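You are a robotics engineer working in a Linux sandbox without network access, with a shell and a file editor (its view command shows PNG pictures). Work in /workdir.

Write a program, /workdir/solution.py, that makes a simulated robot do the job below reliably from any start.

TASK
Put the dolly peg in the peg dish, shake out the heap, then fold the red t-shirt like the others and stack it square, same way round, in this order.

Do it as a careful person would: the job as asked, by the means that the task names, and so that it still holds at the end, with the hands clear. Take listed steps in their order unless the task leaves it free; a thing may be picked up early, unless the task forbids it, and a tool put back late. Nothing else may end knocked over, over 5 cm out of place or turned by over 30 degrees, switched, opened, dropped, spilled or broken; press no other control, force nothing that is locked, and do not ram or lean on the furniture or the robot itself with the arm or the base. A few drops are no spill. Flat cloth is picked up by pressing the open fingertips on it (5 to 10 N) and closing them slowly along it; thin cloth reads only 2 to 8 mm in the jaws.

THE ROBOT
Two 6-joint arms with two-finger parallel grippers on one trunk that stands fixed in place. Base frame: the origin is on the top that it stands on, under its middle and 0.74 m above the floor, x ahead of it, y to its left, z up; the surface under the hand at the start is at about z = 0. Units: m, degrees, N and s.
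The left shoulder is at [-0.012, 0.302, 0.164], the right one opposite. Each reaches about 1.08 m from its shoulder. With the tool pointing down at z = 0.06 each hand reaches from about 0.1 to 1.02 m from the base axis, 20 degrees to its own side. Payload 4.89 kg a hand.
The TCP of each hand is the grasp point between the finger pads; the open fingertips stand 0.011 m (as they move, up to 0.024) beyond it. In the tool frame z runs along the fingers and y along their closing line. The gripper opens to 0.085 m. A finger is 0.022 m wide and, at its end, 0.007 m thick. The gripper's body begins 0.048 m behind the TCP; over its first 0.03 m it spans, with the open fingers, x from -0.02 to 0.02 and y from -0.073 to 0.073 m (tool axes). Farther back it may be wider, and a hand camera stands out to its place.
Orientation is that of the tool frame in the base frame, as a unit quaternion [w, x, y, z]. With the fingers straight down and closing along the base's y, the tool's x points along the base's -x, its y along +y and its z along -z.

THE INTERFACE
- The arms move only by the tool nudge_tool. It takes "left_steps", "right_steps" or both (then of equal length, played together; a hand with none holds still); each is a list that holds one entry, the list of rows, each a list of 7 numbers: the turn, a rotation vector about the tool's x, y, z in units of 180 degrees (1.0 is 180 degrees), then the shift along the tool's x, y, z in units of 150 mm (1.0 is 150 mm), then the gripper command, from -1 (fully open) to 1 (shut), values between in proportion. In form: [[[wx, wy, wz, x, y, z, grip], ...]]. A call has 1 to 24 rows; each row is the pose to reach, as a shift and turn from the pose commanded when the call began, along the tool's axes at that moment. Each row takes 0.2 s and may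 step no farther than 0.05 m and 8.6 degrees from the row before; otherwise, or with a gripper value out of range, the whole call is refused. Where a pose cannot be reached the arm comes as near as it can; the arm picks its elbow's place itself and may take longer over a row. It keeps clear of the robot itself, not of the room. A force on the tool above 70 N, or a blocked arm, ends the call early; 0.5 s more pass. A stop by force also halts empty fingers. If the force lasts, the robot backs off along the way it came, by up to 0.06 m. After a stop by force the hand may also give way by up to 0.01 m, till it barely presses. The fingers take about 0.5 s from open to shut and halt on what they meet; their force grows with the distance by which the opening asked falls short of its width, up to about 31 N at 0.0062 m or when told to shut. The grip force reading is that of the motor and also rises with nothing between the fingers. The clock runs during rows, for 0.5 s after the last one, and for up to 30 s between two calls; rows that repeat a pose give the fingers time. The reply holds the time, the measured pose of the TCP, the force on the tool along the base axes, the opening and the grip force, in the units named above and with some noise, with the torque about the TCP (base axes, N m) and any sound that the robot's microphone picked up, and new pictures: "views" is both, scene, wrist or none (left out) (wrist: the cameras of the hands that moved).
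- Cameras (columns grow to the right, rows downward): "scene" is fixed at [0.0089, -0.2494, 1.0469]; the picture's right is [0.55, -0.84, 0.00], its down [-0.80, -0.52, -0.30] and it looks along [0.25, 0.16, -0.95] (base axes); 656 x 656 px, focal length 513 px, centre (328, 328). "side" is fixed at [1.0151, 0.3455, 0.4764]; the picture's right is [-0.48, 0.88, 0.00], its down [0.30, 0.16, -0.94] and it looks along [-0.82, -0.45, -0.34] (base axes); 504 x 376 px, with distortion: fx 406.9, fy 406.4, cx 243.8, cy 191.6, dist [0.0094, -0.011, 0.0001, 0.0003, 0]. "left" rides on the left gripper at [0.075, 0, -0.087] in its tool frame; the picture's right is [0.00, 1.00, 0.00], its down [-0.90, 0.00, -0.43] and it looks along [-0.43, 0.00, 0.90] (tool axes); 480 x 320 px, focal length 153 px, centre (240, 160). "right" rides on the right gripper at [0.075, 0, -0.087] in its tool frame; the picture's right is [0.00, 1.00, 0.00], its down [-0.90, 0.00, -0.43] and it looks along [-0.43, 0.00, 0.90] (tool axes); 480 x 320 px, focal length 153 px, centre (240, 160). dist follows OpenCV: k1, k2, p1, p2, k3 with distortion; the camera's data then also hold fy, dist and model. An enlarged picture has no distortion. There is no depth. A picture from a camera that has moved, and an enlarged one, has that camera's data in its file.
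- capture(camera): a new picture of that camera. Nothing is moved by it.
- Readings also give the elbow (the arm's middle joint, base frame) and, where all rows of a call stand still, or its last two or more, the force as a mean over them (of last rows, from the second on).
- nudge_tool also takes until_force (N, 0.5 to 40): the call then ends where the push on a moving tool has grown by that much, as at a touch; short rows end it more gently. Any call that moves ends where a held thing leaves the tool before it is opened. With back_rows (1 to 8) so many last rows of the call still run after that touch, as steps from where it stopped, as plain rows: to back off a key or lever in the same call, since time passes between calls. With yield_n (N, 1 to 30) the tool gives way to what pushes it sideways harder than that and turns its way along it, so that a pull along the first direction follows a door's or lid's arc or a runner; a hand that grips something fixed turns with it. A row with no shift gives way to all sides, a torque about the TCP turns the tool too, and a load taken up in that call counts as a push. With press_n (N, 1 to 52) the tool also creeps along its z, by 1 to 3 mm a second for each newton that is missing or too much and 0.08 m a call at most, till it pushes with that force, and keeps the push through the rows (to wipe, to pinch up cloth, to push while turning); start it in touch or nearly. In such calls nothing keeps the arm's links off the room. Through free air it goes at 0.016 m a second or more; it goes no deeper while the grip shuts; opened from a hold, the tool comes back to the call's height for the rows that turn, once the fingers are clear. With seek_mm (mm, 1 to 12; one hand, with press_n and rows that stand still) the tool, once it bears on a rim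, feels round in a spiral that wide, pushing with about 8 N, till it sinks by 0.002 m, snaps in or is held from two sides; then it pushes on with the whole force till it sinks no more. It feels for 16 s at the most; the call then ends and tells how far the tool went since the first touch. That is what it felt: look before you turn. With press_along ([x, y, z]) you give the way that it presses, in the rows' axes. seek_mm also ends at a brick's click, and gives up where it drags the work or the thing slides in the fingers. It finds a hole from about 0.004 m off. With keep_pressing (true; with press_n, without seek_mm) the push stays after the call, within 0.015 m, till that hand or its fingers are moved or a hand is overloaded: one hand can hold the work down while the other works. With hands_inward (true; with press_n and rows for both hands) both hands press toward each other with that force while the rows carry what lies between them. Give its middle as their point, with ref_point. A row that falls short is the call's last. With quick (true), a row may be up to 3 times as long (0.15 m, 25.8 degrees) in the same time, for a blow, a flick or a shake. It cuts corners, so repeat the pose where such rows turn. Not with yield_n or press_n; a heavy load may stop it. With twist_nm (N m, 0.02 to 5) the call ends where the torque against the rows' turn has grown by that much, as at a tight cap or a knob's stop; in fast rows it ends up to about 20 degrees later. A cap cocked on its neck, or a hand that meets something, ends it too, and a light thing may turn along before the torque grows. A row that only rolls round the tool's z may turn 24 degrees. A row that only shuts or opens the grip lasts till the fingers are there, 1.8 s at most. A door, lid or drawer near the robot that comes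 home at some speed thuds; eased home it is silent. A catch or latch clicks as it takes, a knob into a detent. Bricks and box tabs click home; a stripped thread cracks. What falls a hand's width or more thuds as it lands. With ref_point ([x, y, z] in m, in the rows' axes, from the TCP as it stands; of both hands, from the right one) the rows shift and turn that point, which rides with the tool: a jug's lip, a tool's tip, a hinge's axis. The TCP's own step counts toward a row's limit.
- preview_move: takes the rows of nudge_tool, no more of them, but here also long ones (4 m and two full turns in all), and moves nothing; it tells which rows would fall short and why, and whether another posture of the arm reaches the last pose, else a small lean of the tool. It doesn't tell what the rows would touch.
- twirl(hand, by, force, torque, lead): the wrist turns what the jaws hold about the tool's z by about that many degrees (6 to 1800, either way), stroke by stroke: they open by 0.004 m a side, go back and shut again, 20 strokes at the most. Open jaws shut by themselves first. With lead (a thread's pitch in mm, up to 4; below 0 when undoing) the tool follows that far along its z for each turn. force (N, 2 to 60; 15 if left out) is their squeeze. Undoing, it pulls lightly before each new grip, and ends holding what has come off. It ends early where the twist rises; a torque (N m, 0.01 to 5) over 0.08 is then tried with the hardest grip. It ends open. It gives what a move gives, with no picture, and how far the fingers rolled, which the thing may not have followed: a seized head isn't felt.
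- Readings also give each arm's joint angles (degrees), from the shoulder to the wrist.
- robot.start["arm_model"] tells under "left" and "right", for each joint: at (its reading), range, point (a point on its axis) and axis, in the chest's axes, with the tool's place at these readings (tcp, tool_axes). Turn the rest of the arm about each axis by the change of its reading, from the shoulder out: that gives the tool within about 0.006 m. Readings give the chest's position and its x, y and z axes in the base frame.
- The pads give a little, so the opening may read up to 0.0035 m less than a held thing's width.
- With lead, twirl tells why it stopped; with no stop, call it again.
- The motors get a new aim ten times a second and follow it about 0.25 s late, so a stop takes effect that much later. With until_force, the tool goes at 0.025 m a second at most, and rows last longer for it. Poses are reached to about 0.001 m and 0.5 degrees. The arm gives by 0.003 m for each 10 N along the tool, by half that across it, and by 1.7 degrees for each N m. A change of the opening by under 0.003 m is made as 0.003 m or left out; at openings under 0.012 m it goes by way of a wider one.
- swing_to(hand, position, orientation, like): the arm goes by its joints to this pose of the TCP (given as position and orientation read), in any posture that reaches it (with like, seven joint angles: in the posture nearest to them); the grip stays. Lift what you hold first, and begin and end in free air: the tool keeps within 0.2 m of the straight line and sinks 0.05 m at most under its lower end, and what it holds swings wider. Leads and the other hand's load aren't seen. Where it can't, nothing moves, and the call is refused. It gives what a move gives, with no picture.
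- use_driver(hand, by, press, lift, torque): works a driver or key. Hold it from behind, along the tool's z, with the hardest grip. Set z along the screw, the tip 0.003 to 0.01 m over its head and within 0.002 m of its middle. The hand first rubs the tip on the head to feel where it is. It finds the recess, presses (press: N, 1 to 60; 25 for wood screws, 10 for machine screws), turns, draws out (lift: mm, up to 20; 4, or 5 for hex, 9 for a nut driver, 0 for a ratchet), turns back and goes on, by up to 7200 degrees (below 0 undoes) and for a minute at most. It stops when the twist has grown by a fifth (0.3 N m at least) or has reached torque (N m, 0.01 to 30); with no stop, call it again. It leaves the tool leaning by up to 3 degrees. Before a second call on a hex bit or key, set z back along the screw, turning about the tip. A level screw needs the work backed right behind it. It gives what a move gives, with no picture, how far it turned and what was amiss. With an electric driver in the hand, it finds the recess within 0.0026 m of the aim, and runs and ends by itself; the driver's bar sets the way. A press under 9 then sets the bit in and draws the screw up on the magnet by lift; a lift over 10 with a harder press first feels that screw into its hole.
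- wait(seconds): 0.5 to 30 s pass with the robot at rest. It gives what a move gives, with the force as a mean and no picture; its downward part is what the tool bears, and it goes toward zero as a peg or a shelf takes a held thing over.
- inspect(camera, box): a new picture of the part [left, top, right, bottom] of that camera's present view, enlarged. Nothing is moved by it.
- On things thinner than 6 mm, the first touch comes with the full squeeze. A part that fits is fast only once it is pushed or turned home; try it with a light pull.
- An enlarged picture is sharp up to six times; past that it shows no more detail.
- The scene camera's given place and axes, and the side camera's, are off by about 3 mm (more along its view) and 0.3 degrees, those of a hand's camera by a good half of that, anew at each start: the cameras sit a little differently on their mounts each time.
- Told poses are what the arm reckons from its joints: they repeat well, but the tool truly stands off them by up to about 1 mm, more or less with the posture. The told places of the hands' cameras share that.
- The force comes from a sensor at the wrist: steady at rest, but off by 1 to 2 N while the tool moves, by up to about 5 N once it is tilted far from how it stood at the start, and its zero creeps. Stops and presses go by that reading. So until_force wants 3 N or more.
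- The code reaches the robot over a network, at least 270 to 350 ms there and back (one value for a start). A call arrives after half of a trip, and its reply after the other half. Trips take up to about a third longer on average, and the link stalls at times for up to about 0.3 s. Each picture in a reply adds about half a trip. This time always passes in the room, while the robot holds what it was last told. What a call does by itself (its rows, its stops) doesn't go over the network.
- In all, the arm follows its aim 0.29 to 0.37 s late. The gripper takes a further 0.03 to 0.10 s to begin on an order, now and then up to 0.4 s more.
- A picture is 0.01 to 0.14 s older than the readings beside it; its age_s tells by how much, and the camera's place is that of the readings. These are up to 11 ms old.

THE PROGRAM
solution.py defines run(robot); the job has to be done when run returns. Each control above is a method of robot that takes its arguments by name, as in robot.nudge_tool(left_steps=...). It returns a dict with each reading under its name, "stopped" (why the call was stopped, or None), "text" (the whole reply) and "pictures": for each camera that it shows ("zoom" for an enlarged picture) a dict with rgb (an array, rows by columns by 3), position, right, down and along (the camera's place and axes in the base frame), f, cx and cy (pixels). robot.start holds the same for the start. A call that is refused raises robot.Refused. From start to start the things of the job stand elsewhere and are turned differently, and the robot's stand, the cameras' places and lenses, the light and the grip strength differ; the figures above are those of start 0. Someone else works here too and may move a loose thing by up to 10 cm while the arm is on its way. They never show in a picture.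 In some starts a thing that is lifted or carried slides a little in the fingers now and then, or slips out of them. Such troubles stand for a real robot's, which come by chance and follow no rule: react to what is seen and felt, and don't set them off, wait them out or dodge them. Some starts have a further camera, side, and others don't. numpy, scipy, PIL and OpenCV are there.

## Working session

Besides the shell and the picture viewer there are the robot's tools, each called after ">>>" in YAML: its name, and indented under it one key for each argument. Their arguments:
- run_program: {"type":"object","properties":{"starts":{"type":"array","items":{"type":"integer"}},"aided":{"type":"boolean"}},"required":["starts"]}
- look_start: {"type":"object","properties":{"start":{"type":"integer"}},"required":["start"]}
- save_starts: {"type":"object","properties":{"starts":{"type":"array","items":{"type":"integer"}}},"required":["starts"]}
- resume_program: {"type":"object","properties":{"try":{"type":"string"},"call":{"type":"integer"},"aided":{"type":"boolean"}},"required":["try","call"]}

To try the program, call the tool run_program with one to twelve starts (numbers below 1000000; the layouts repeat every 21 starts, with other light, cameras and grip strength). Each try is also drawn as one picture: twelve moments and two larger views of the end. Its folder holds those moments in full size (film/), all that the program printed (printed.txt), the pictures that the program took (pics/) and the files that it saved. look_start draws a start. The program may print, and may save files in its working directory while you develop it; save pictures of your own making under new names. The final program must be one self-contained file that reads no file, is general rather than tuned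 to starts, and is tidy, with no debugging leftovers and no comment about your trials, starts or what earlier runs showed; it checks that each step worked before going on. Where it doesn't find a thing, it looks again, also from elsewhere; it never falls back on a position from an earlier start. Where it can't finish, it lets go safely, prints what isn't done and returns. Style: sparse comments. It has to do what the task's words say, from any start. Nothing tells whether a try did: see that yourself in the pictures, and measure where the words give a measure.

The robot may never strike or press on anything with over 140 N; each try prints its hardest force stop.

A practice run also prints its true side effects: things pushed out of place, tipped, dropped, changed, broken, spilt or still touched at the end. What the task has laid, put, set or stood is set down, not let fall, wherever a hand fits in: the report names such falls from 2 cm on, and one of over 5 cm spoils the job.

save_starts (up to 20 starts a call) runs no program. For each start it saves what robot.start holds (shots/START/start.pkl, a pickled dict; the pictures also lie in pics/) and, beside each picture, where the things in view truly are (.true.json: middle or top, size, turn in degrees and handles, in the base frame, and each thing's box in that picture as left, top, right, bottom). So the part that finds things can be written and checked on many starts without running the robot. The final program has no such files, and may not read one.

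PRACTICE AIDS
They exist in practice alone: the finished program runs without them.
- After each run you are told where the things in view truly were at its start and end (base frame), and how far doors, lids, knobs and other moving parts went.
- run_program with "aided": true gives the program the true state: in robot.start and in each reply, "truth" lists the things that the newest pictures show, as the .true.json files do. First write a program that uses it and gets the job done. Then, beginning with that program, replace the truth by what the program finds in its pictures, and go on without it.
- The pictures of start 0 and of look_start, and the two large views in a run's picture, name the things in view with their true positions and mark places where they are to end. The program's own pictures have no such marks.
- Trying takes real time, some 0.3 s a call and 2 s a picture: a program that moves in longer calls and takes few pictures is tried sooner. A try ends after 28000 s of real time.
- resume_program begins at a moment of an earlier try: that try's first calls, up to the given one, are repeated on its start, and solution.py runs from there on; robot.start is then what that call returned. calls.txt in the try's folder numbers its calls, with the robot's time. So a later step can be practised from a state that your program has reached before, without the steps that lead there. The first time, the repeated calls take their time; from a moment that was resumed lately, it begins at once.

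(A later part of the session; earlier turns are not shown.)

```bash
cd /workdir && cat src/e_room.py src/f_cloth.py
```

```text
# ---------------------------------------------------------------- looking round

class Eyes:
    """Takes pictures, and brings a hand's camera to where it sees a place."""

    def __init__(self, arms):
        self.arms, self.used = arms, []

    def view(self, picture, camera):
        parts = [some(self.arms.body(h), slice(0, 7 if h == camera else None)) for h in HANDS]
        capsules = [capsule for a, b, radii in parts for capsule in zip(a[0], b[0], radii + 0.006)]
        return View(picture, capsules + list(zip(*Arm.MAST)))

    def take(self, name, camera, **arguments):
        pictures = self.arms.call(name, camera=camera, **arguments)["pictures"]
        for h in HANDS:
            self.arms.sent[h][:3] = self.arms.place(h)
        return self.view(next(iter(pictures.values())), camera)

    def wide(self, camera):
        if camera in HANDS:
            return self.take("inspect", camera, box=[0, 0, 480, 185])
        return self.take("capture", camera)

    def zoom(self, hand, centre, radius, z=0.0):
        ring = at_height(centre + radius * towards(np.arange(0, 360, 20)), z)
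        local = self.arms.turn(hand).inv().apply(ring - self.arms.place(hand)) - CAMERA
        rays = local @ np.array([[0, 1, 0], [-0.903, 0, -0.43], [-0.43, 0, 0.903]]).T
        pixels = (240, 160) + 153 * rays[:, :2] / np.maximum(rays[:, 2:], 0.02)
        box = [*np.clip(pixels.min(0), 0, (440, 280)), *np.clip(pixels.max(0), 40, (480, 320))]
        return self.take("inspect", hand, box=[int(v) for v in box])

    def stations(self, hand, centre, radius, z, bias):
        """Poses from which the hand's camera sees a circle, and their costs."""
        arm, height = self.arms.arm[hand], max(2.05 * radius, 0.24)
        out = unit(centre - arm.base[:2])
        spin, back, aside = (v.ravel() for v in np.meshgrid([0, 45, -45, 90, -90, 140, -140], [-0.2, 0, 0.15, 0.3, 0.45], [0, -0.2, 0.2]))
        slant = back[:, None] * out + aside[:, None] * across(out)
        yaw = arm.yaw_near(centre, heading(out)) + spin
        poses = pose(centre, 0, yaw, self.arms.sent[hand][6], unit(slant) * np.degrees(np.arctan(norm(slant)))[:, None] - bias * towards(yaw))
        poses[:, :3] = at_height(centre - slant * height, z + height) - tool_turn(poses).apply(CAMERA)
        poses = arm.leaned(poses)
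        axes = tool_turn(poses).as_matrix()
        camera = poses[:, :3] + axes @ CAMERA
        ring = at_height(centre + np.vstack([size * radius * towards(np.arange(0, 360, 30)) for size in (0.5, 0.95)]), z)
        x, y, depth = np.moveaxis((ring - camera[:, None]) @ axes, -1, 0)
        seen = (x < 0.38 * depth) & (-x < np.tan(np.radians(27 + bias)) * depth) & (np.abs(y) < 1.3 * depth)
        a, b, radii = some(arm.capsules(poses), slice(0, 7))
        seen &= (segment_gaps(camera[:, None, None], ring[:, None], a[:, None], b[:, None]) > radii).all(-1)
        travel = 12 * norm(poses[:, :3] - self.arms.sent[hand][:3]) + 0.04 * np.abs(yaw - self.arms.sent[hand][3])
        stale = sum(60 * (norm(camera - old) < 0.3 * height) for old in self.used)
        cost = 250 * (1 - seen.mean(1)) + 45 * norm(camera[:, :2] - centre) / height + travel + stale
        return poses, cost + arm.strain(poses, self.arms.ground)

    def aim(self, centre, radius, z=0.0, hands=HANDS, bias=6, again=False):
        """Returns the hand that now looks at the circle; again asks for a new place."""
        centre = np.asarray(centre, float)
        self.used = self.used[-3:] if again else []
        options = {h: self.stations(h, centre, radius, z, bias) for h in hands}
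        hand = min(options, key=lambda h: options[h][1].min())
        goal = options[hand][0][options[hand][1].argmin()]
        self.used.append(goal[:3] + tool_turn(goal)[0].apply(CAMERA))
        ring = at_height(centre + 0.8 * radius * towards(np.arange(0, 360, 45)), z)
        self.arms.fly({hand: goal}, sight=(ring, self.used[-1] + 0 * ring, np.zeros(len(ring))), rest=1)
        return hand

    def look(self, centre, radius, z=0.0, **options):
        self.hand = self.aim(centre, radius, z, **options)
        return self.zoom(self.hand, centre, radius, z)


class Room:
    """The table top as a raster: where it ends and what stands on it."""
    CORNER, CELL, SHAPE = np.array([-0.3, -1.05]), 0.005, (300, 420)

    def __init__(self, views, bases):
        self.cells = self.CORNER + self.CELL * lattice(*map(np.arange, self.SHAPE))
        x, y = np.moveaxis(self.cells, -1, 0)
        known = (x > 0.1) & (x < 0.55) & (np.abs(y) < 0.5)
        bare, covered, vivid, red = np.zeros((4, *self.SHAPE))
        for view in views:
            steep = norm(self.cells - view.position[:2]) < 1.6 * view.position[2]
            seen = steep & (view.sample(view.open, self.cells) > 0.99)
            cloth = seen & (view.sample(view.red(), self.cells) > 0.5)
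            red += cloth
            seen &= ~cloth
            if (seen & known).sum() > 800:
                tint, light = view.sample(cv2.blur(view.tint(), (3, 3)), self.cells), view.sample(view.g, self.cells)
                tint -= np.median(tint[seen & known], 0)
                lit = light > np.median(light[seen & known]) - 0.8
                plain = lit & (np.abs(tint[..., 0] - tint[..., 1]) < 0.29) & (np.abs(tint.sum(-1)) < 0.16)
                bare += seen & plain
                covered += seen & ~plain
                vivid += seen & lit & (tint[..., 1] < -0.6) & (tint.sum(-1) < -0.3)
                known = bare > covered
        vivid = ndimage.binary_opening(vivid > bare, iterations=5)
        votes = np.where(ndimage.binary_dilation(vivid, iterations=6), 0.3, np.sign(bare - covered) - 0.03)
        votes[[0, -1]] = votes[:, [0, -1]] = -0.03
        frame, size = self.rectangle(votes)
        self.edge = -frame.beyond(self.cells, size)
        red = ndimage.binary_opening((red > 0) & (self.edge > 0), iterations=4)
        self.heap, self.stack = self.largest(red), self.largest(vivid & (self.edge > 0))
        self.fixed = (covered > bare) & (self.edge > 0.025) & ~ndimage.binary_dilation(red, iterations=8)
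        self.fixed = ndimage.binary_opening(self.fixed, iterations=2)
        for base in bases:
            self.fixed |= norm(self.cells - base[:2]) < 0.1
        self.fixed |= norm(self.cells) < 0.065
        self.things = {}
        self.note()

    def largest(self, mask):
        labels = ndimage.label(mask)[0]
        return self.cells[labels == np.bincount(labels[mask]).argmax()].mean(0) if mask.any() else None

    def rectangle(self, votes):
        """Frame and size of the rectangle that holds the most votes."""
        axis, best = np.arange(-1.2, 1.2, 0.008), (-np.inf,)
        for angle in np.arange(-45, 45, 1.0):
            frame = Frame((0.35, 0), angle)
            turned = self.lookup(votes, frame.world(lattice(axis, axis)))
            spans = [slice(125, 175)] * 2
            for k in (0, 1) * 3:
                total = np.cumsum((turned.T if k else turned)[:, spans[1 - k]].sum(1))
                end = np.argmax(total - np.minimum.accumulate(total))
                spans[k] = slice(total[:end + 1].argmin() + 1, end + 1)
            if turned[tuple(spans)].sum() > best[0]:
                ends = axis[[[span.start, span.stop - 1] for span in spans]]
                best = turned[tuple(spans)].sum(), Frame(frame.world(ends.mean(1)), angle), np.ptp(ends, axis=1) + 0.008
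        return best[1:]

    def offset(self, view, feature):
        """A feature of the picture, taken from that of the bare table; 0 where the robot is in the way."""
        cells = self.cells[::2, ::2]
        bare = (self.inside(cells) > 0.02) & (self.clear(cells) > 0.01) & (view.sample(view.open, cells) > 0.99)
        return (feature - np.median(view.sample(feature, cells)[bare] if bare.any() else feature)) * view.open

    def note(self, **things):
        """Things are given as (frame, size, height)."""
        self.things.update(things)
        taken = self.fixed.copy()
        self.heights = 0.012 * self.fixed
        for frame, size, height in self.things.values():
            taken |= frame.beyond(self.cells, size) < 0
            self.heights = np.maximum(self.heights, height * (frame.beyond(self.cells, size) < 0.01))
        self.gaps = self.CELL * (ndimage.distance_transform_edt(~taken) - ndimage.distance_transform_edt(taken))

    def lookup(self, raster, points):
        index = np.clip(np.round((points - self.CORNER) / self.CELL).astype(int), 0, np.array(self.SHAPE) - 1)
        return raster[index[..., 0], index[..., 1]]

    def inside(self, points):
        return self.lookup(self.edge, points)

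    def clear(self, points):
        return self.lookup(self.gaps, points)

    def height(self, points):
        return self.lookup(self.heights, points)


# ---------------------------------------------------------------- the things

PEG, DISH = (0.095, 0.014), (0.125, 0.066)
DISH_TOP, PILE_TOP = 0.03, 0.048


def find_pile(view, near):
    """Frame (heading to the collar) and size of the top shirt of the pile."""
    colour = np.median(view.sample(view.tint(), near + lattice(*[np.linspace(-0.04, 0.04, 9)] * 2), PILE_TOP), (0, 1))
    alike = cv2.morphologyEx(np.uint8(norm(view.tint() - colour) < 0.24), cv2.MORPH_OPEN, np.ones((5, 5)))
    for outline in view.outlines(alike, PILE_TOP - 0.006)[:1]:
        middle, angle, length, width = outline.box()
        ends = [view.neckline(Frame(middle + towards(a) * (length / 2 - 0.014), a), PILE_TOP, alike) for a in (angle, angle + 180)]
        log('   pile', middle.round(3), round(angle), np.round([length, width, outline.area / length / width, *ends], 3))  #DBG
        if (outline.area > 0.8 * length * width and 0.15 < width < length < 0.28 and view.whole(outline, PILE_TOP)
                and max(ends) > min(ends) + 0.022):
            return Frame(middle, angle + 180 * np.argmax(ends)), (length, width)
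    return None


def find_small(view, room, name, centre=(0.3, 0), radius=0.7, z=0.014, least=0.17):
    """The frame of the dish, by its pale rim, or of the peg, by its wood."""
    pile, size, _ = room.things["pile"]
    feature, shape, rim, z = (view.r, DISH, 0.005, DISH_TOP) if name == "dish" else (view.r - view.b, PEG, None, z)
    feature = room.offset(view, feature) * ~ndimage.binary_dilation(view.red(), iterations=3)
    score, frame = view.find_box(feature, shape, z, centre, radius, 0.001 if radius < 0.15 else 0.003,
                                 lambda p: (room.inside(p) > 0.01) & (pile.beyond(p, size) > 0.025), rim)
    log('   %s score %.2f' % (name, score), frame.origin.round(3), frame.angle)  #DBG
    return frame if score > least else None
# ---------------------------------------------------------------- handling cloth

JAWS, PRESS = 0.035, 7


class Dropped(Exception):
    """A pinch missed, the cloth slipped, or a move with it was cut short."""


class Sites:
    """Finds where on the table the cloth can be laid and worked on."""

    def __init__(self, arms, room):
        self.arms, self.room = arms, room
        cells = room.cells[::4, ::4]
        self.bases, self.efforts = np.array([arms.arm[h].base[:2] for h in HANDS]), {}
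        for hand, high in itertools.product(HANDS, (False, True)):
            xy, arm, costs = cells.reshape(-1, 2), arms.arm[hand], []
            for spin in (-90, 90):
                wanted = pose(xy, 0.45 * high, arm.yaw_near(xy, heading(xy - arm.base[:2])) + spin)
                taken = arm.leaned(wanted)
                costs.append(norm(taken[:, 4:6]) ** 2 / (90 if high else 25) + np.minimum(arm.strain(taken, arms.ground), 400))
            robot = np.minimum(norm(xy[:, None] - self.bases).min(1), norm(xy) + 0.1)
            cramped = (20 * lack(robot, 0.4)) ** 2 + (8 * lack(0.7, norm(xy - arm.base[:2]))) ** 2
            self.efforts[hand, high] = (np.min(costs, 0) + cramped).reshape(cells.shape[:2])

    def effort(self, hand, xy, high=False):
        index = np.moveaxis((xy - Room.CORNER) / (4 * Room.CELL), -1, 0)
        return ndimage.map_coordinates(self.efforts[hand, high], index, order=1, mode="nearest")

    def crossing(self, left, right, high):
        """How much the arms are in each other's way with their fingertips at these points."""
        bodies = []
        for hand, xy in zip(HANDS, (left, right)):
            wanted = pose(xy, 0.45 * high, heading(left - right), 0, -12 * SIDE[hand] * unit(left - right))
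            bodies.append(some(self.arms.body(hand, self.arms.arm[hand].leaned(wanted)), slice(0, 10)))
        return 15 * (lack(least_gap(*bodies), 0.05) / 0.05) ** 2

    def pair_cost(self, left, right):
        left, right = np.atleast_2d(left, right)
        return (self.effort("left", left) + self.effort("right", right) + self.crossing(left, right, False))[0]

    def winding(self, first, second):
        """The cost, for the wrists, of bringing the hands from one pair of points (left, right) to another."""
        turns = [Hold.uncrossed(heading(pair[0] - pair[1])) - heading(pair - self.bases) for pair in map(np.array, (first, second))]
        return (0.02 * lack(115, np.abs(turns[1] - turns[0])) ** 2).sum()

    def find(self, footprint, pairs=(), singles=(), carries=(), hands=HANDS):
        """Cost and frame of the best site at each heading. Pairs are (left point, right point, high); singles are points
        for either hand; carries are (point, high) for one of the given hands."""
        room = self.room
        middle, cells = footprint.mean(0), room.cells[::4, ::4].reshape(-1, 2)
        cells = cells[(room.inside(cells) > 0.1) & (room.clear(cells) > 0.1) & (cells[:, 0] > 0.25)]
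        ring = spaced(footprint, 0.03)
        body = np.vstack([ring, (ring[::2] + middle) / 2])
        found = []
        for angle in np.arange(0, 360, 7.5):
            axes = Frame((0, 0), angle).axes
            origins = cells - middle @ axes
            points = origins[:, None] + body @ axes
            clear, inside = room.clear(points).min(1), room.inside(points).min(1)
            cost = 1500 * lack(clear, 0.02) + 150 * lack(clear, 0.06) + 1200 * lack(inside, 0.0) + 200 * lack(inside, 0.05)
            for left, right, high in pairs:
                cost += self.effort("left", origins + left @ axes, high) + self.effort("right", origins + right @ axes, high)
            for point in singles:
                cost += np.minimum(*[self.effort(h, origins + point @ axes) for h in HANDS])
            cost += np.min([sum(self.effort(h, origins + p @ axes, high) for p, high in carries) + 0 * cost for h in hands], 0)
            best = np.argsort(cost)[:60:3]
            cost, origins = cost[best], origins[best]
            if cost[0] < 400:
                for left, right, high in pairs:
                    cost += self.crossing(origins + left @ axes, origins + right @ axes, high)
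            found.append((cost.min(), Frame(origins[cost.argmin()], angle)))
        return found


class Hold:
    """Poses of two hands on one cloth, from the point between them and the heading of the line from right to left."""

    def __init__(self, picks, tilt=0):
        self.picks, self.tilt = picks, tilt
        span = picks["left"][:2] - picks["right"][:2]
        self.middle, self.width, self.line = picks["right"][:2] + span / 2, norm(span), self.uncrossed(heading(span))

    @staticmethod
    def uncrossed(line):
        return 90 + wrap(line - 90)

    def at(self, middle, z, line, lean=(0, 0)):
        way = towards(line)
        return {h: pose(middle + SIDE[h] * way * self.width / 2, z, self.picks[h][3] + line - self.line, 0,
                        lean - SIDE[h] * way * self.tilt) for h in HANDS}


def abreast(along, width, order):
    """Two points side by side in a frame, the left hand's first; with order +1 it is the left one."""
    return np.array([(along, order * width / 2), (along, -order * width / 2)])


def together(stops):
    return {h: np.array([stop[h] for stop in stops]) for h in stops[0]}


class Hands:
    """Pinches, carries, shakes and lays cloth."""

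    def __init__(self, arms, room):
        self.arms, self.room = arms, room

    def yaws(self, hand, point, out):
        """Both yaws at which the jaws close along a direction."""
        return [self.arms.arm[hand].yaw_near(point, heading(out) + spin) for spin in (-90, 90)]

    def cost(self, stops):
        """How hard a run of poses for one hand or both is to follow."""
        twists = [abs(p[3] - self.arms.arm[h].solve(p)["swing"][0]) for stop in stops for h, p in stop.items()]
        cost = sum(0.03 * abs(p[3] - self.arms.sent[h][3]) for h, p in stops[0].items()) + 0.6 * lack(120, max(twists))
        if len(stops[0]) == 2:
            return cost + sum(self.arms.choices(stop)[1].min() for stop in stops)
        return cost + sum(self.arms.leanings(*item)[1].min() for stop in stops for item in stop.items())

    def cheapest(self, options, extras=0):
        costs = np.add([self.cost(stops) for stops in options], extras)
        log('   costs', np.round(costs))  #DBG
        return options[np.argmin(costs)]

    def touch(self, ways, clear, step=0.004):
        """Follows the ways, and over their last stretch feels along the fingers for what lies there."""
        ends = {}
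        for h, way in ways.items():
            x, y, z = tool_turn(way[-1]).as_matrix()[0].T
            way[-1, :3] += z / z[2] * (way[-1, 6] / 2 * abs(y[2]) + 0.011 * abs(x[2]))
            ends[h] = way[-1:].copy()
            way[-1, :3] += z / z[2] * clear
        if not self.arms.run(ways):
            return False
        if clear:
            self.arms.run(ends, step, until_force=4)
        return True

    def pinch(self, picks, clear=0.0, busy=()):
        arms = self.arms
        if not (arms.fly({h: changed(p, z=p[2] + 0.1) for h, p in picks.items()}, [*picks.values(), *busy])
                and self.touch(arms.eased({h: [changed(p, z=p[2] + 0.004)] for h, p in picks.items()}), clear)):
            raise Dropped
        closing = {h: changed([arms.sent[h]] * 9, opening=arms.sent[h][6] * np.r_[[1] * 5, 0.8, 0.6, 0.4, 0]) for h in picks}
        if not arms.play(closing, press_n=PRESS):
            arms.run({h: [changed(arms.sent[h], z=arms.sent[h][2] + 0.002, opening=0)] for h in picks}, rest=2)
        log('   pinched', {h: (self.arms.place(h).round(3).tolist(), self.arms.sent[h][3:6].round().tolist(), self.arms.opening(h), self.arms.now[h + '_wrist_force'][2]) for h in picks})  #DBG
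        self.check(picks)

    def check(self, hands):
        if not all(0.0006 < self.arms.opening(h) < 0.03 for h in hands):
            raise Dropped

    def carry(self, stops, step=0.048, rest=0):
        if not self.arms.go(together(stops), step, rest):
            raise Dropped
        self.check(stops[0])

    def shake(self, hands, times=2):
        rows = {h: [changed(self.arms.sent[h], z=self.arms.sent[h][2] - dip) for dip in (0.11, 0.11, 0, 0) * times] for h in hands}
        if not self.arms.play(rows, quick=True):
            raise Dropped
        self.check(hands)

    def stretch(self, most):
        """Draws the hands apart until the cloth is taut; returns the width at which it hangs easy."""
        sent = self.arms.sent
        span = sent["left"][:2] - sent["right"][:2]
        more = max(most - norm(span), 0.002) * unit(span) / 2
        self.arms.run({h: [changed(sent[h], sent[h][:2] + SIDE[h] * more)] for h in HANDS}, 0.01, until_force=4)
        self.check(HANDS)
        return norm(sent["left"][:2] - sent["right"][:2]) - 0.015

    def release(self, hands, away, rise=0.002):
        """Opens a little, and draws the fingers off the edge before they go up."""
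        ways = {}
        for h in hands:
            here = changed(self.arms.sent[h], opening=0.024)
            ways[h] = [here, here, changed(here, here[:2] + 0.03 * away, here[2] + rise),
                       changed(here, here[:2] + 0.04 * away, here[2] + 0.09)]
        self.arms.run(ways, 0.03)

    def let_go(self):
        """Lowers whatever the hands still hold, over free table if it hangs, and opens them."""
        arms = self.arms
        holding = [h for h in HANDS if arms.sent[h][6] < 0.012 and arms.opening(h) > 0.0006]
        if holding:
            spot = np.mean([arms.sent[h][:2] for h in holding], 0)
            cells = self.room.cells[::4, ::4].reshape(-1, 2)
            free = np.minimum.reduce([self.room.inside(cells), self.room.clear(cells), 0.2 + 0 * cells[:, 0]])
            shift = (cells[np.argmax(free - 0.15 * norm(cells - spot))] - spot) * (arms.sent[holding[0]][2] > 0.1)
            if len(holding) == 1 and shift.any():
                arms.fly({holding[0]: arms.sent[holding[0]]}, [changed(arms.sent[holding[0]], spot + shift)])
            over = {h: changed(arms.sent[h], arms.sent[h][:2] + shift) for h in holding}
            down = {h: changed(p, z=min(p[2], self.room.height(p[:2]) + 0.045), lean=(0, 0)) for h, p in over.items()}
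            arms.go(together([over, down]))
        opened = {h: changed(arms.sent[h], opening=max(arms.sent[h][6], JAWS)) for h in HANDS}
        arms.run(together([opened, opened, {h: changed(p, z=max(p[2], 0.18)) for h, p in opened.items()}]))
```

```bash
cd /workdir && cat src/g_job.py
```

```text
# ---------------------------------------------------------------- the job

LOOKOUTS = np.array([(0.45, 0.25), (0.42, -0.25), (0.25, 0.0), (0.65, 0.0), (0.6, 0.5), (0.45, -0.55)])


class Job:
    def __init__(self, robot):
        self.robot, self.arms = robot, Arms(robot)
        self.eyes, self.matcher, self.rng = Eyes(self.arms), Matcher(), np.random.default_rng(0)
        self.hands = None

    # ------------------------------------------------------------ finding things

    def survey(self):
        given = self.robot.start["pictures"]
        views = [self.eyes.view(given["scene"], "scene")]
        views += [self.eyes.view({**given[h], "rgb": given[h]["rgb"][:185]}, h) for h in HANDS if h in given]
        for count, spot in enumerate(LOOKOUTS):
            views += [self.eyes.wide(self.eyes.aim(spot, 0.26)), self.eyes.wide("scene")]
            self.room = Room(views, [arm.base for arm in self.arms.arm.values()])
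            if count and self.room.heap is not None and self.room.stack is not None:
                break
        else:
            raise GiveUp("the heap or the pile was not found")
        self.arms.ground, self.hands = self.room.height, Hands(self.arms, self.room)
        self.centre, self.radius = self.room.heap, 0.18
        self.measure_pile(self.room.stack)

    def measure_pile(self, near):
        for attempt in range(6):
            found = find_pile(self.eyes.look(near, 0.18 + 0.015 * attempt, PILE_TOP, again=attempt > 0), near)
            if found:
                self.pile, self.pile_size = found
                self.room.note(pile=(self.pile, np.add(self.pile_size, 0.025), PILE_TOP))
                return
        raise GiveUp("the pile could not be made out")

    def search(self, name, hands=HANDS, near=None):
        frame = find_small(self.eyes.wide("scene"), self.room, name) or near
        for spot in [self.pile.world((0.2, 0)), *LOOKOUTS]:
            if frame:
                break
            view = self.eyes.look(spot, 0.22, hands=hands, bias=0)
            frame = find_small(view, self.room, name) or find_small(self.eyes.wide("scene"), self.room, name)
        if not frame:
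            raise GiveUp(f"the {name} was not found")
        return frame

    def find_dish(self, near=None, hands=HANDS):
        for attempt in range(5):
            near = self.search("dish", hands).origin if near is None else near
            self.view = self.eyes.look(near, 0.11, DISH_TOP, hands=hands, bias=-3, again=attempt > 1)
            dish = find_small(self.view, self.room, "dish", near, 0.145)
            if dish and norm(dish.origin - near) < 0.04:
                self.room.note(dish=(dish, DISH, DISH_TOP))
                return dish
            near = dish and dish.origin
        raise GiveUp("the dish could not be made out")

    # ------------------------------------------------------------ the peg

    def peg_plan(self, peg, dish, hands):
        """Hand and pose to take the peg so that it can be set level in the dish."""
        spots = peg.world([(along, 0) for along in (0, -0.008, 0.008, -0.018, 0.018, -0.028, 0.028)])
        fingers = spots[:, None] + lattice((-0.012, 0.012), (-0.025, 0.025)).reshape(-1, 2) @ peg.axes
        spot = spots[np.argmax(np.minimum(dish.beyond(fingers, DISH).min(1), 0.002))] if not self.in_dish(peg, dish, 0.04) else spots[0]
        options = []
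        for hand in hands:
            arm = self.arms.arm[hand]
            for yaw in self.hands.yaws(hand, spot, peg.axes[1]):
                leans = lattice(np.arange(-40, 41, 5), np.arange(-20, 21, 5)).reshape(-1, 2)
                picks = pose(spot, 0.008, yaw, 0.034, leans @ Frame((0, 0), yaw).axes)
                cost = np.abs(leans) @ (0.5, 1.5) + sum(arm.strain(changed(picks, z=z), self.room.height) for z in (0.008, 0.12))
                cost += self.peg_places(hand, picks, peg, dish)[1].min(0) + 0.02 * abs(yaw - self.arms.sent[hand][3])
                options.append((cost.min(), hand, picks[cost.argmin()]))
        log('   peg plan', [(round(o[0]), o[1], o[2][3:6].round().tolist()) for o in options])  #DBG
        return min(options, key=first)[1:]

    def peg_places(self, hand, picks, peg, dish):
        arm, picks, places = self.arms.arm[hand], np.atleast_2d(picks), []
        for yaw in self.hands.yaws(hand, dish.origin, dish.axes[1]):
            turn = Frame(dish.origin, yaw - picks[0, 3])
            places.append(pose(turn.world(picks[:, :2] - peg.origin), 0.014, yaw, 0, picks[:, 4:6] @ turn.axes))
        return np.array(places), np.array([arm.strain(p, self.room.height) + 0.02 * np.abs(p[:, 3] - picks[:, 3]) for p in places])

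    @staticmethod
    def in_dish(peg, dish, slack=0.008):
        return dish.beyond(peg.world([(PEG[0] / 2, 0), (-PEG[0] / 2, 0)]), DISH).max() < slack - 0.008

    def take_peg(self, peg, dish):
        """Returns the hand, its pose and the peg's frame at the grasp, or None."""
        arms, hands = self.arms, HANDS
        for attempt in range(4):
            hand, pick = self.peg_plan(peg, dish, hands)
            above = pick.copy()
            above[:3] -= 0.14 * tool_turn(pick)[0].apply(UP)
            arms.fly({hand: above}, [pick, changed(pick, dish.origin)], rest=1)
            seen = find_small(self.eyes.zoom(hand, peg.origin, 0.1, 0.014), self.room, "peg", peg.origin, 0.14)
            if attempt == 3 or seen and norm(seen.origin - peg.origin) < 0.025 and abs(wrap(seen.angle - peg.angle, 180)) < 15:
                seen = seen or peg
                hand, pick = self.peg_plan(seen, dish, [hand])
                if abs(pick[3] - arms.sent[hand][3]) > 30:
                    arms.fly({hand: changed(pick, z=0.12)})
                if self.hands.touch({hand: np.array([changed(pick, z=0.07), changed(pick, z=-0.004)])}, 0.026, 0.002):
                    pick = changed(arms.sent[hand], z=arms.sent[hand][2] + 0.002)
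                    arms.run({hand: [pick, changed(pick, opening=0), changed(pick, z=0.07, opening=0)]})
                    log('   peg grasp', pick.round(3), arms.opening(hand))  #DBG
                    if 0.007 < arms.opening(hand) < 0.024:
                        return hand, pick, seen
                    arms.run({hand: [changed(pick, z=pick[2] + 0.003, opening=0)]})
                self.hands.let_go()
                return None
            peg = seen or self.search("peg")
        return None

    def set_peg(self, hand, pick, peg, dish):
        arms, shifts = self.arms, [0, 0.012, -0.012, 0.022, -0.022]
        for shift in shifts:
            dish = self.find_dish(dish.origin, [hand])
            if arms.opening(hand) < 0.007:
                break
            places, costs = self.peg_places(hand, pick, peg, dish)
            place = places[costs.argmin(), 0]
            place[:2] += shift * towards(place[3])
            arms.fly({hand: changed(place, z=0.11)})
            self.hands.touch({hand: np.array([changed(place, z=0.06), changed(place, z=0)])}, 0.044, 0.002)
            down = arms.sent[hand].copy()
            log('   peg down', down.round(3), arms.opening(hand))  #DBG
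            if down[2] < 0.027 or shift == shifts[-1]:
                down[6] = 0.025
                arms.run({hand: [down, down, changed(down, z=0.06)]}, 0.025)
                break
            arms.run({hand: [changed(down, z=0.08)]})
        self.hands.let_go()

    def put_peg_away(self):
        dish = None
        for attempt in range(7):
            dish = self.find_dish(dish and dish.origin)
            peg = find_small(self.view, self.room, "peg", dish.origin, 0.145, 0.02, 0.12)
            if peg and self.in_dish(peg, dish):
                return
            grasp = attempt < 6 and self.take_peg(self.search("peg", near=peg), dish)
            if grasp:
                self.set_peg(*grasp, dish)
        raise GiveUp("the peg could not be set in the dish")

    # ------------------------------------------------------------ seeing the shirt

    def red_patch(self, view, z):
        patches = [o for o in view.outlines(view.red(), z) if o.area > 0.004 and self.room.inside(o.centre) > -0.08]
        return patches[0] if patches else None

    def see(self, z=0.005):
        """Looks for the shirt where it was left, then farther afield, and returns its outline."""
        outline, spots = None, iter(LOOKOUTS)
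        for attempt in range(8):
            view = self.eyes.look(self.centre, self.radius, z, again=attempt > 0)
            found = self.red_patch(view, z)
            if found:
                self.view, outline = view, found
                if view.whole(found, z) or attempt > 2:
                    break
            wider = self.red_patch(self.eyes.wide(self.eyes.hand), z) or self.red_patch(self.eyes.wide("scene"), z)
            centre, radius = cv2.minEnclosingCircle(wider.polygon) if wider else (next(spots, self.centre), 0.3)
            self.centre, self.radius = np.array(centre), min(radius + 0.04, 0.32)
        if outline is None:
            raise GiveUp("the red t-shirt was not found")
        self.centre = outline.centre
        log('see', round(self.arms.now['time_s']), np.round(np.hstack(outline.box()), 3), round(outline.area, 3), truth(self.arms))  #DBG
        return outline

    def faces_up(self, shirt):
        nape = Frame(shirt.world(NAPE), shirt.angle)
        view = self.eyes.zoom(self.eyes.hand, nape.world((-0.035, 0)), 0.1)
        score = view.neckline(nape, 0.004, view.red())
        log('   neckline %.3f' % score)  #DBG
        return score > 0.055

    # ------------------------------------------------------------ shaking out

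    def surface(self, point):
        return float(self.room.height(point)) if self.room.clear(point) < 0 else 0.0

    def plan_sites(self):
        """For each way to lay the shirt and each order of the hands (+1: left hand on the left), the sites at all headings."""
        sites = self.sites = Sites(self.arms, self.room)
        self.handed, self.places = self.handedness(), {}
        streak = np.array([(0.02, 0.04), (-0.35, 0.12), (-0.56, 0.07), (-0.56, -0.07), (-0.35, -0.12), (0.02, -0.04)])
        wedge = np.array([(0.02, 0.25), (-0.32, 0.13), (-0.32, -0.13), (0.02, -0.25)])
        back = mark("shoulder", 0)
        for order in (1, -1):
            for hand in HANDS:
                self.places[hand, order] = sites.find(streak, [(*np.array([(0, 0), (-0.5, 0)])[::order], False)], hands=[hand],
                                                      carries=[(np.zeros(2), False), (np.array([-0.54, 0]), True)])

            def laid(width, depth):
                return [(*abreast(0, width, order), False), (*abreast(-depth - 0.04, width, order), True)]
            aslant = [(*np.array([(-0.25, -0.05 * side), (-0.08, 0.14 * side)])[::-order * side], False) for side in (1, -1)]
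            self.places["ends", order] = sites.find(wedge, laid(0.48, 0.3) + aslant)
            self.places["hem", order] = sites.find(PATTERN * (-1, 1), laid(0.285, 0.434) + [(*abreast(-0.394, 0.256, order), False)])
            reached = [mark(name, side) - back for name in ("tip", "hem") for side in (1, -1)]
            footprint = np.vstack([PATTERN, (-0.03, -0.159), (-0.03, 0.159)]) - back
            for then in (1, -1):
                self.places["shoulder", order, then] = sites.find(footprint, laid(0.256, 0.394) + [(*abreast(0, 0.16, then), False)], reached)

    def site(self, kind, order, pair, then=None, last=False):
        """Cost and frame of the best site to which the hands can turn from a pair of points, and if last, on to the pile."""
        def cost(found):
            extra = 0 if pair is None else self.sites.winding(pair, found[1].world(abreast(0, 0.25, order)))
            if last:
                extra += self.sites.winding(found[1].world(abreast(0, 0.16, then)), self.pile.world(abreast(0, 0.16, -then)))
            return found[0] + extra, found[1]
        return min(map(cost, self.places[(kind, order, then) if then else (kind, order)]), key=first)

    def trail(self, point, closing, orders=(1, -1), shakes=1):
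        """Lifts the shirt by one point, shakes it and draws it out along the table."""
        options, extras = [], []
        for hand in HANDS:
            cost, site = min((self.site(hand, order, None) for order in orders), key=first)
            arm = self.arms.arm[hand]
            for yaw in self.hands.yaws(hand, point, closing):
                spots = np.vstack([(point + self.centre) / 2, site.world([(-0.54, 0), (-0.53, 0), (-0.03, 0), (0, 0)])])
                spin = np.clip(yaw - heading(point - arm.base[:2]), -90, 90)
                stops = pose(spots, [0.3, 0.59, 0.5, 0.04, 0.012], heading(spots - arm.base[:2]) + spin)
                options.append([{hand: p} for p in (pose(point, self.surface(point), yaw, JAWS), *stops)])
                extras.append(cost)
        pick, *stops = self.hands.cheapest(options, extras)
        hand, = pick
        end, way = stops[-1][hand][:2], unit(stops[-1][hand][:2] - stops[1][hand][:2])
        log('trail', hand, point.round(3), stops[1][hand][:2].round(2), end.round(2))  #DBG
        self.hands.pinch(pick, 0.03, [stop[hand] for stop in stops])
        self.centre, self.radius = end - 0.24 * way, 0.28
        self.hands.carry([stops[0], {hand: changed(stops[0][hand], z=0.55)}, stops[1]])
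        self.hands.shake([hand], shakes)
        self.hands.carry(stops[2:])
        self.hands.release([hand], way, 0.01)
        return way

    def lay(self, grips, site, order, depth, width, shake=False):
        """Lifts the shirt by two points and lays it down again, drawn along the site's axis to its origin."""
        line = Hold.uncrossed(site.angle + 90 * order)
        options = []
        for yaws in itertools.product(*[self.hands.yaws(h, *grip) for h, grip in zip(HANDS, grips)]):
            hold = Hold({h: pose(grip[0], self.surface(grip[0]), yaw, JAWS) for h, grip, yaw in zip(HANDS, grips, yaws)})
            hold.width = width
            options.append([hold.picks, hold.at(site.world((-depth, 0)), depth, line), hold.at(site.origin, 0.013, line)])
        hold = Hold(self.hands.cheapest(options)[0])
        top, start = depth + 0.045 + 0.05 * shake, site.world((-depth - 0.04, 0))
        log('lay', hold.middle.round(2), round(hold.line), round(hold.width, 3), '->', site.origin.round(2), site.angle, order, round(line))  #DBG
        self.hands.pinch(hold.picks, 0.02 * shake)
        over = (hold.middle + self.centre) / 2
        self.centre, self.radius = site.world((0.02 - depth / 2, 0)), 0.3
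        self.hands.carry([hold.at(hold.middle, 0.04, hold.line), hold.at(over, top - 0.08, hold.line), hold.at(start, top, line)],
                         rest=2 * (not shake))
        if hold.width < width - 0.015:
            hold.width = self.hands.stretch(width + 0.01)
            log('   stretched', round(hold.width, 3))  #DBG
            self.hands.carry([hold.at(start, top, line)])
        if shake:
            self.hands.shake(HANDS)
        self.hands.carry([hold.at(start, depth + 0.02, line), hold.at(start + 0.012 * site.axes[0], depth - 0.04, line),
                          hold.at(site.world((-0.035, 0)), 0.03, line), hold.at(site.origin, 0.013, line)], rest=1)
        self.hands.release(HANDS, site.axes[0])

    def shares(self, grips):
        """Both ways to share two grips between the hands: cost, grips (left, right), their points, and +1 if as given."""
        for kept in (1, -1):
            pair = np.array([point for point, _ in grips[::kept]])
            yield self.sites.pair_cost(*pair), grips[::kept], pair, kept

    def lay_anyhow(self, grips, kind, depth, width):
        plans = []
        for (cost, share, pair, _), order in itertools.product(self.shares(grips), (1, -1)):
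            hopeful = kind == "shoulder" and order == self.handed
            more, site = self.site(kind, order, pair, order if kind == "shoulder" else None, hopeful)
            plans.append((cost + more - 15 * hopeful, share, site, order))
        log(kind, [round(p[0]) for p in plans])  #DBG
        self.lay(*min(plans, key=first)[1:], depth, width, shake=kind == "ends")

    @staticmethod
    def tip(outline, way):
        point = outline.farthest(way)
        out = outline.outward(point)
        return point - 0.016 * out, across(out)

    @staticmethod
    def grip(outline, lie, name, side):
        """Where to pinch the edge at a shoulder or by a corner of the hem, and the way out there."""
        if name == "hem":
            corner = mark(name, side)
            out, aside = (unit(lie.world(corner) - lie.world(corner - step)) for step in ((-0.01, 0), (0, 0.01 * side)))
            return outline.farthest(out + aside, lie.world(corner), 0.05) - 0.009 * out - 0.018 * aside, out
        point = outline.nearest(lie.world(mark(name, side)))
        out = outline.outward(point)
        return point - 0.007 * out, out

    def free(self, outline, lie, name, side):
        """Whether a point of the pattern shows at the outline with no far-off layer under or over it."""
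        spot = mark(name, side)
        alone = lie.cover(spot) > 0.02 or abs(spot @ lie.normal - lie.offset) < 0.04
        return alone and abs(outline.depth(lie.world(spot))) < 0.035

    def corner(self, outline):
        """A jutting point of the outline that is easy to reach, with some chance in the choice."""
        ring = outline.ring[::4]
        sharp = norm(ring - (np.roll(ring, 4, 0) + np.roll(ring, -4, 0)) / 2)
        score = 3 * sharp + norm(ring - outline.centre) + self.rng.uniform(0, 0.06, len(ring))
        score -= 0.004 * np.minimum(*[self.sites.effort(h, ring) for h in HANDS])
        score -= 6 * (lack(self.room.clear(ring), 0.05) + lack(self.room.inside(ring), 0.015))
        convex = cv2.convexHull(ring.astype(np.float32), returnPoints=False)[:, 0]
        point = ring[convex[score[convex].argmax()]]
        out = outline.outward(point)
        return point - 0.016 * out, across(out)

    def over_pile(self, hold, handed, along, height, lean=0, aside=0):
        line = Hold.uncrossed(self.pile.angle - 90 * handed)
        return hold.at(self.pile.world((along, aside)), PILE_TOP + height, line, -lean * self.pile.axes[0])

    def stacking_stops(self, hold, handed):
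        return [self.over_pile(hold, handed, *stop) for stop in ((0.09, 0.43), (-0.13, 0.18), (0.065, 0.027, 30))]

    def handedness(self):
        """+1 if the left hand had better bring the wearer's left shoulder to the pile, else -1."""
        costs = {}
        for handed, flips in itertools.product((1, -1), itertools.product((0, 1), repeat=2)):
            spots = self.pile.world(abreast(0, 0.16, -handed))
            picks = {h: pose(spot, 0, self.hands.yaws(h, spot, self.pile.axes[0])[flip]) for h, spot, flip in zip(HANDS, spots, flips)}
            costs[handed, flips] = self.hands.cost(self.stacking_stops(Hold(picks, 12), handed))
        log('handedness', np.round(list(costs.values())))  #DBG
        return min(costs, key=costs.get)[0]

    def turn_face_down(self, outline, lie, face):
        """Lays the shirt, whose upper face is known, a step nearer to lying ready to fold."""
        wanted, plans = self.handed, []
        direct = self.site("shoulder", wanted, None, wanted, True)[0]
        for cost, share, pair, kept in self.shares([self.grip(outline, lie, "shoulder", side) for side in (1, -1)]):
            order = -face * kept
            more, site = self.site("shoulder", order, pair, wanted, True)
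            plans.append((cost + more, share, site, order))
            for other in (1, -1) if order != wanted else ():
                more, site = self.site("shoulder", other, pair, -other)
                plans.append((cost + more + direct + 25, share, site, other))
        cost, *plan = min(plans, key=first)
        log('facing', face, [(round(p[0]), p[3]) for p in plans], round(direct))  #DBG
        if cost < direct + 110:
            return self.lay(*plan, 0.394, 0.256)
        side = int(self.rng.choice((1, -1)))
        return self.trail(*self.grip(outline, lie, "hem", side), [-face * side * wanted])

    def foldable(self, shirt):
        corners, body = shirt.world(abreast(0.4, 0.16, self.handed)), shirt.world(spaced(PATTERN, 0.03))
        cost = self.sites.pair_cost(*corners) + self.sites.winding(corners, self.pile.world(abreast(0, 0.16, -self.handed)))
        log('   foldable', round(cost), self.room.inside(body).min().round(3), self.room.clear(body).min().round(3))  #DBG
        planned = self.site("shoulder", self.handed, None, self.handed, True)[0]
        return cost < planned + 100 and self.room.inside(body).min() > -0.03 and self.room.clear(body).min() > -0.015

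    def shake_out(self):
        """Works the shirt until it lies open and face down; returns its frame, from the middle of the hem."""
        way, short, lays = None, 0, 0
        for count in range(VAR['steps']):
            outline = self.see()
            misfit, lie = self.matcher.fit(outline)[0]
            flat_misfit, shirt, fault = self.matcher.flat(outline)
            log('   fit %.2f flat %.2f fault %.3f' % (misfit, flat_misfit, fault), lie.numbers.round(2))  #DBG
            last_way, way, face = way, None, 0
            if flat_misfit < 0.16:
                face = 1 if self.faces_up(shirt) else -1
                if face < 0 and fault < 0.012 + 0.004 * lays and self.foldable(shirt):
                    return shirt, outline
                misfit, lie = flat_misfit, Lie(*shirt.world(MIDDLE), shirt.angle)
            pair = [name for name in ("shoulder", "hem") if misfit < 0.17 and all(self.free(outline, lie, name, s) for s in (1, -1))]
            try:
                if pair and lays % 4 == 3 and "hem" in pair or pair == ["hem"]:
                    lays += 1
                    self.lay_anyhow([self.grip(outline, lie, "hem", s) for s in (1, -1)], "hem", 0.434, 0.285)
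                elif pair and face:
                    lays += 1
                    way = self.turn_face_down(outline, lie, face)
                elif pair:
                    self.lay_anyhow([self.grip(outline, lie, "shoulder", s) for s in (1, -1)], "shoulder", 0.394, 0.256)
                elif last_way is not None and np.ptp(outline.ring @ last_way) > 0.455 - 0.01 * short:
                    self.lay_anyhow([self.tip(outline, last_way * end) for end in (1, -1)], "ends", 0.3, 0.52)
                    short = 0
                elif last_way is not None and short % 3 < 2:
                    short += 1
                    way = self.trail(*self.tip(outline, -last_way))
                elif last_way is not None:
                    short += 1
                    aside = across(last_way) * self.rng.choice((1, -1))
                    way = self.trail(outline.nearest(outline.centre + 0.1 * aside) - 0.012 * aside, aside, shakes=3)
                else:
                    way = self.trail(*self.corner(outline), shakes=3 if count == 0 else 1)
            except Dropped:
                log('   DROPPED', [self.arms.opening(h) for h in HANDS])  #DBG
                self.hands.let_go()
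        raise GiveUp("the shirt would not lie open")

    # ------------------------------------------------------------ folding and stacking

    def fold_grip(self, shirt, outline, name, side):
        """Start, way out and end of a point of the edge that is turned in."""
        ahead, aside = shirt.axes * [[1], [side]]
        if name == "hem":
            corner = outline.farthest(aside - 0.6 * ahead, shirt.world(mark(name, side)), 0.08)
            point = outline.nearest(corner + 0.02 * ahead + 0.005 * aside)
            out = aside
        else:
            point = outline.farthest(aside, shirt.world((0.32, side * 0.22)), 0.1)
            band = outline.ring[(norm(outline.ring - point) < 0.06) & ((point - outline.ring) @ aside < 0.02)]
            point = outline.nearest(band.mean(0))
            out = outline.outward(point)
        along, far = shirt.local(point) * (1, side)
        end = shirt.world((along + VAR['shift'] * (name != "hem"), side * (self.pile_size[1] + VAR['extra'] + 0.007 - far)))
        log('   grip', name, np.round([along, far], 3))  #DBG
        return point - 0.007 * out, out, end

    def fold_side(self, shirt, outline, side, names):
        """Turns one side in about the line that gives the pile's width."""
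        grips, options = [self.fold_grip(shirt, outline, name, side) for name in names], []
        for hands in itertools.permutations(HANDS, len(names)):
            for yaws in itertools.product(*[self.hands.yaws(h, *grip[:2]) for h, grip in zip(hands, grips)]):
                options.append([{h: pose(grip[k], z, yaw, JAWS) for h, grip, yaw in zip(hands, grips, yaws)} for k, z in ((0, 0), (2, 0.011))])
        picks, ends = self.hands.cheapest(options)
        if len(names) == 2 and self.hands.cost([picks, ends]) > 80:
            self.fold_side(shirt, outline, side, names[1:])
            return self.fold_side(shirt, self.see(), side, names[:1])
        turn, ways = np.linspace(0, np.pi, 7)[1:], {}
        for h, pick in picks.items():
            start, end = pick[:2], ends[h][:2]
            ways[h] = pose(start + np.outer((1 - np.cos(turn)) / 2, end - start),
                           0.012 * turn / np.pi + VAR['rise'] * norm(end - start) * np.sin(turn), pick[3])
        log('fold', side, names, list(picks))  #DBG
        self.hands.pinch(picks, 0, list(ways.values()))
        self.hands.carry([{h: way[k] for h, way in ways.items()} for k in range(len(turn))], 0.03, rest=1)
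        self.hands.release(picks, -side * shirt.axes[1])

    def fold_sides(self, shirt, outline):
        self.centre, self.radius = shirt.world(MIDDLE), 0.28
        for side in (1, -1):
            for names in VAR['folds']:
                try:
                    self.fold_side(shirt, outline, side, names)
                except Dropped:
                    log('   DROPPED', [self.arms.opening(h) for h in HANDS])  #DBG
                    self.hands.let_go()
                outline = self.see()
                log('   edges', edges(shirt, outline).round(3).tolist())  #DBG
        return outline

    def stack(self, shirt, outline):
        """Hangs the strip by its shoulders and doubles it down onto the pile, collar up."""
        ahead, aside = shirt.axes
        corners = {h: outline.farthest(ahead + 1.2 * SIDE[h] * self.handed * aside) for h in HANDS}
        options = []
        for yaws in itertools.product(*[self.hands.yaws(h, corners[h], ahead) for h in HANDS]):
            hold = Hold({h: pose(corners[h] - 0.016 * SIDE[h] * self.handed * aside - 0.008 * ahead, 0, yaw, 0.04,
                                 -6 * ahead - 12 * SIDE[h] * self.handed * aside) for h, yaw in zip(HANDS, yaws)}, 12)
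            options.append([hold.picks, *self.stacking_stops(hold, self.handed)])
        hold = Hold(self.hands.cheapest(options)[0], 12)
        length = (hold.middle - outline.farthest(-ahead)) @ ahead
        off = shirt.local(hold.middle)[1] - np.mean(edges(shirt, outline)[:, 2:])
        log('stack', hold.middle.round(3), round(hold.line), 'width %.3f length %.3f off %.3f' % (hold.width, length, off))  #DBG
        self.hands.pinch(hold.picks, 0.016)

        def over(along, height, lean=0):
            return self.over_pile(hold, self.handed, along, height, lean, -off)
        self.centre, self.radius = self.pile.origin, 0.2
        self.hands.carry([hold.at(hold.middle - 0.06 * ahead, 0.18, hold.line), hold.at(hold.middle - 0.2 * ahead, 0.4, hold.line),
                          hold.at(hold.middle - 0.25 * ahead, 0.5, hold.line), over(0.07, length + 0.04)], rest=5)
        self.hands.carry([over(0.065, length + 0.01), over(-0.125, length - 0.167), over(-0.135, length - 0.237, 3),
                          over(-0.045, 0.128, 15), over(0.065, 0.027, 30)], 0.03, rest=1)
        self.hands.release(HANDS, self.pile.axes[0], 0.015)

    def stacked(self):
        """Whether the shirt lies square on the pile, collar up at the right end."""
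        outline = self.see(PILE_TOP + 0.015)
        local = self.pile.local(outline.ring)
        errors = np.r_[local.max(0), -local.min(0)] - np.tile(self.pile_size, 2) / 2
        nape = Frame(self.pile.world((local[:, 0].max() - 0.014, 0)), self.pile.angle)
        collar = self.view.neckline(nape, PILE_TOP + 0.03, self.view.red())
        log('stacked', errors.round(3), 'collar %.3f' % collar, 'fill %.2f' % (outline.area / np.prod(np.ptp(local, axis=0))))  #DBG
        return np.abs(errors).max() < 0.022 and collar > 0.04

    def do_shirt(self):
        self.plan_sites()
        dump(self)  #DBG
        for attempt in range(VAR['tries']):
            shirt, outline = self.shake_out()
            try:
                self.stack(shirt, self.fold_sides(shirt, outline))
            except Dropped:
                log('   DROPPED', [self.arms.opening(h) for h in HANDS])  #DBG
                self.hands.let_go()
                continue
            if self.stacked():
                return
        raise GiveUp("the shirt does not lie square on the pile")


def edges(shirt, outline):
    """The left and right edges of the outline, sideways in the shirt's frame, from the hem to the shoulders."""
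    local = shirt.local(outline.ring)
    bands = [local[np.argsort(np.abs(local[:, 0] - along))[:30], 1] for along in (0.04, 0.13, 0.22, 0.3, 0.36)]
    return np.array([[band.max() for band in bands], [band.min() for band in bands]])


def run(robot):
    if dev(robot): return  #DBG
    job = Job(robot)
    try:
        job.survey()
        job.put_peg_away()
        job.do_shirt()
    except (GiveUp, robot.Refused) as reason:
        print("Not done:", reason)
        if job.hands:
            job.hands.let_go()
```

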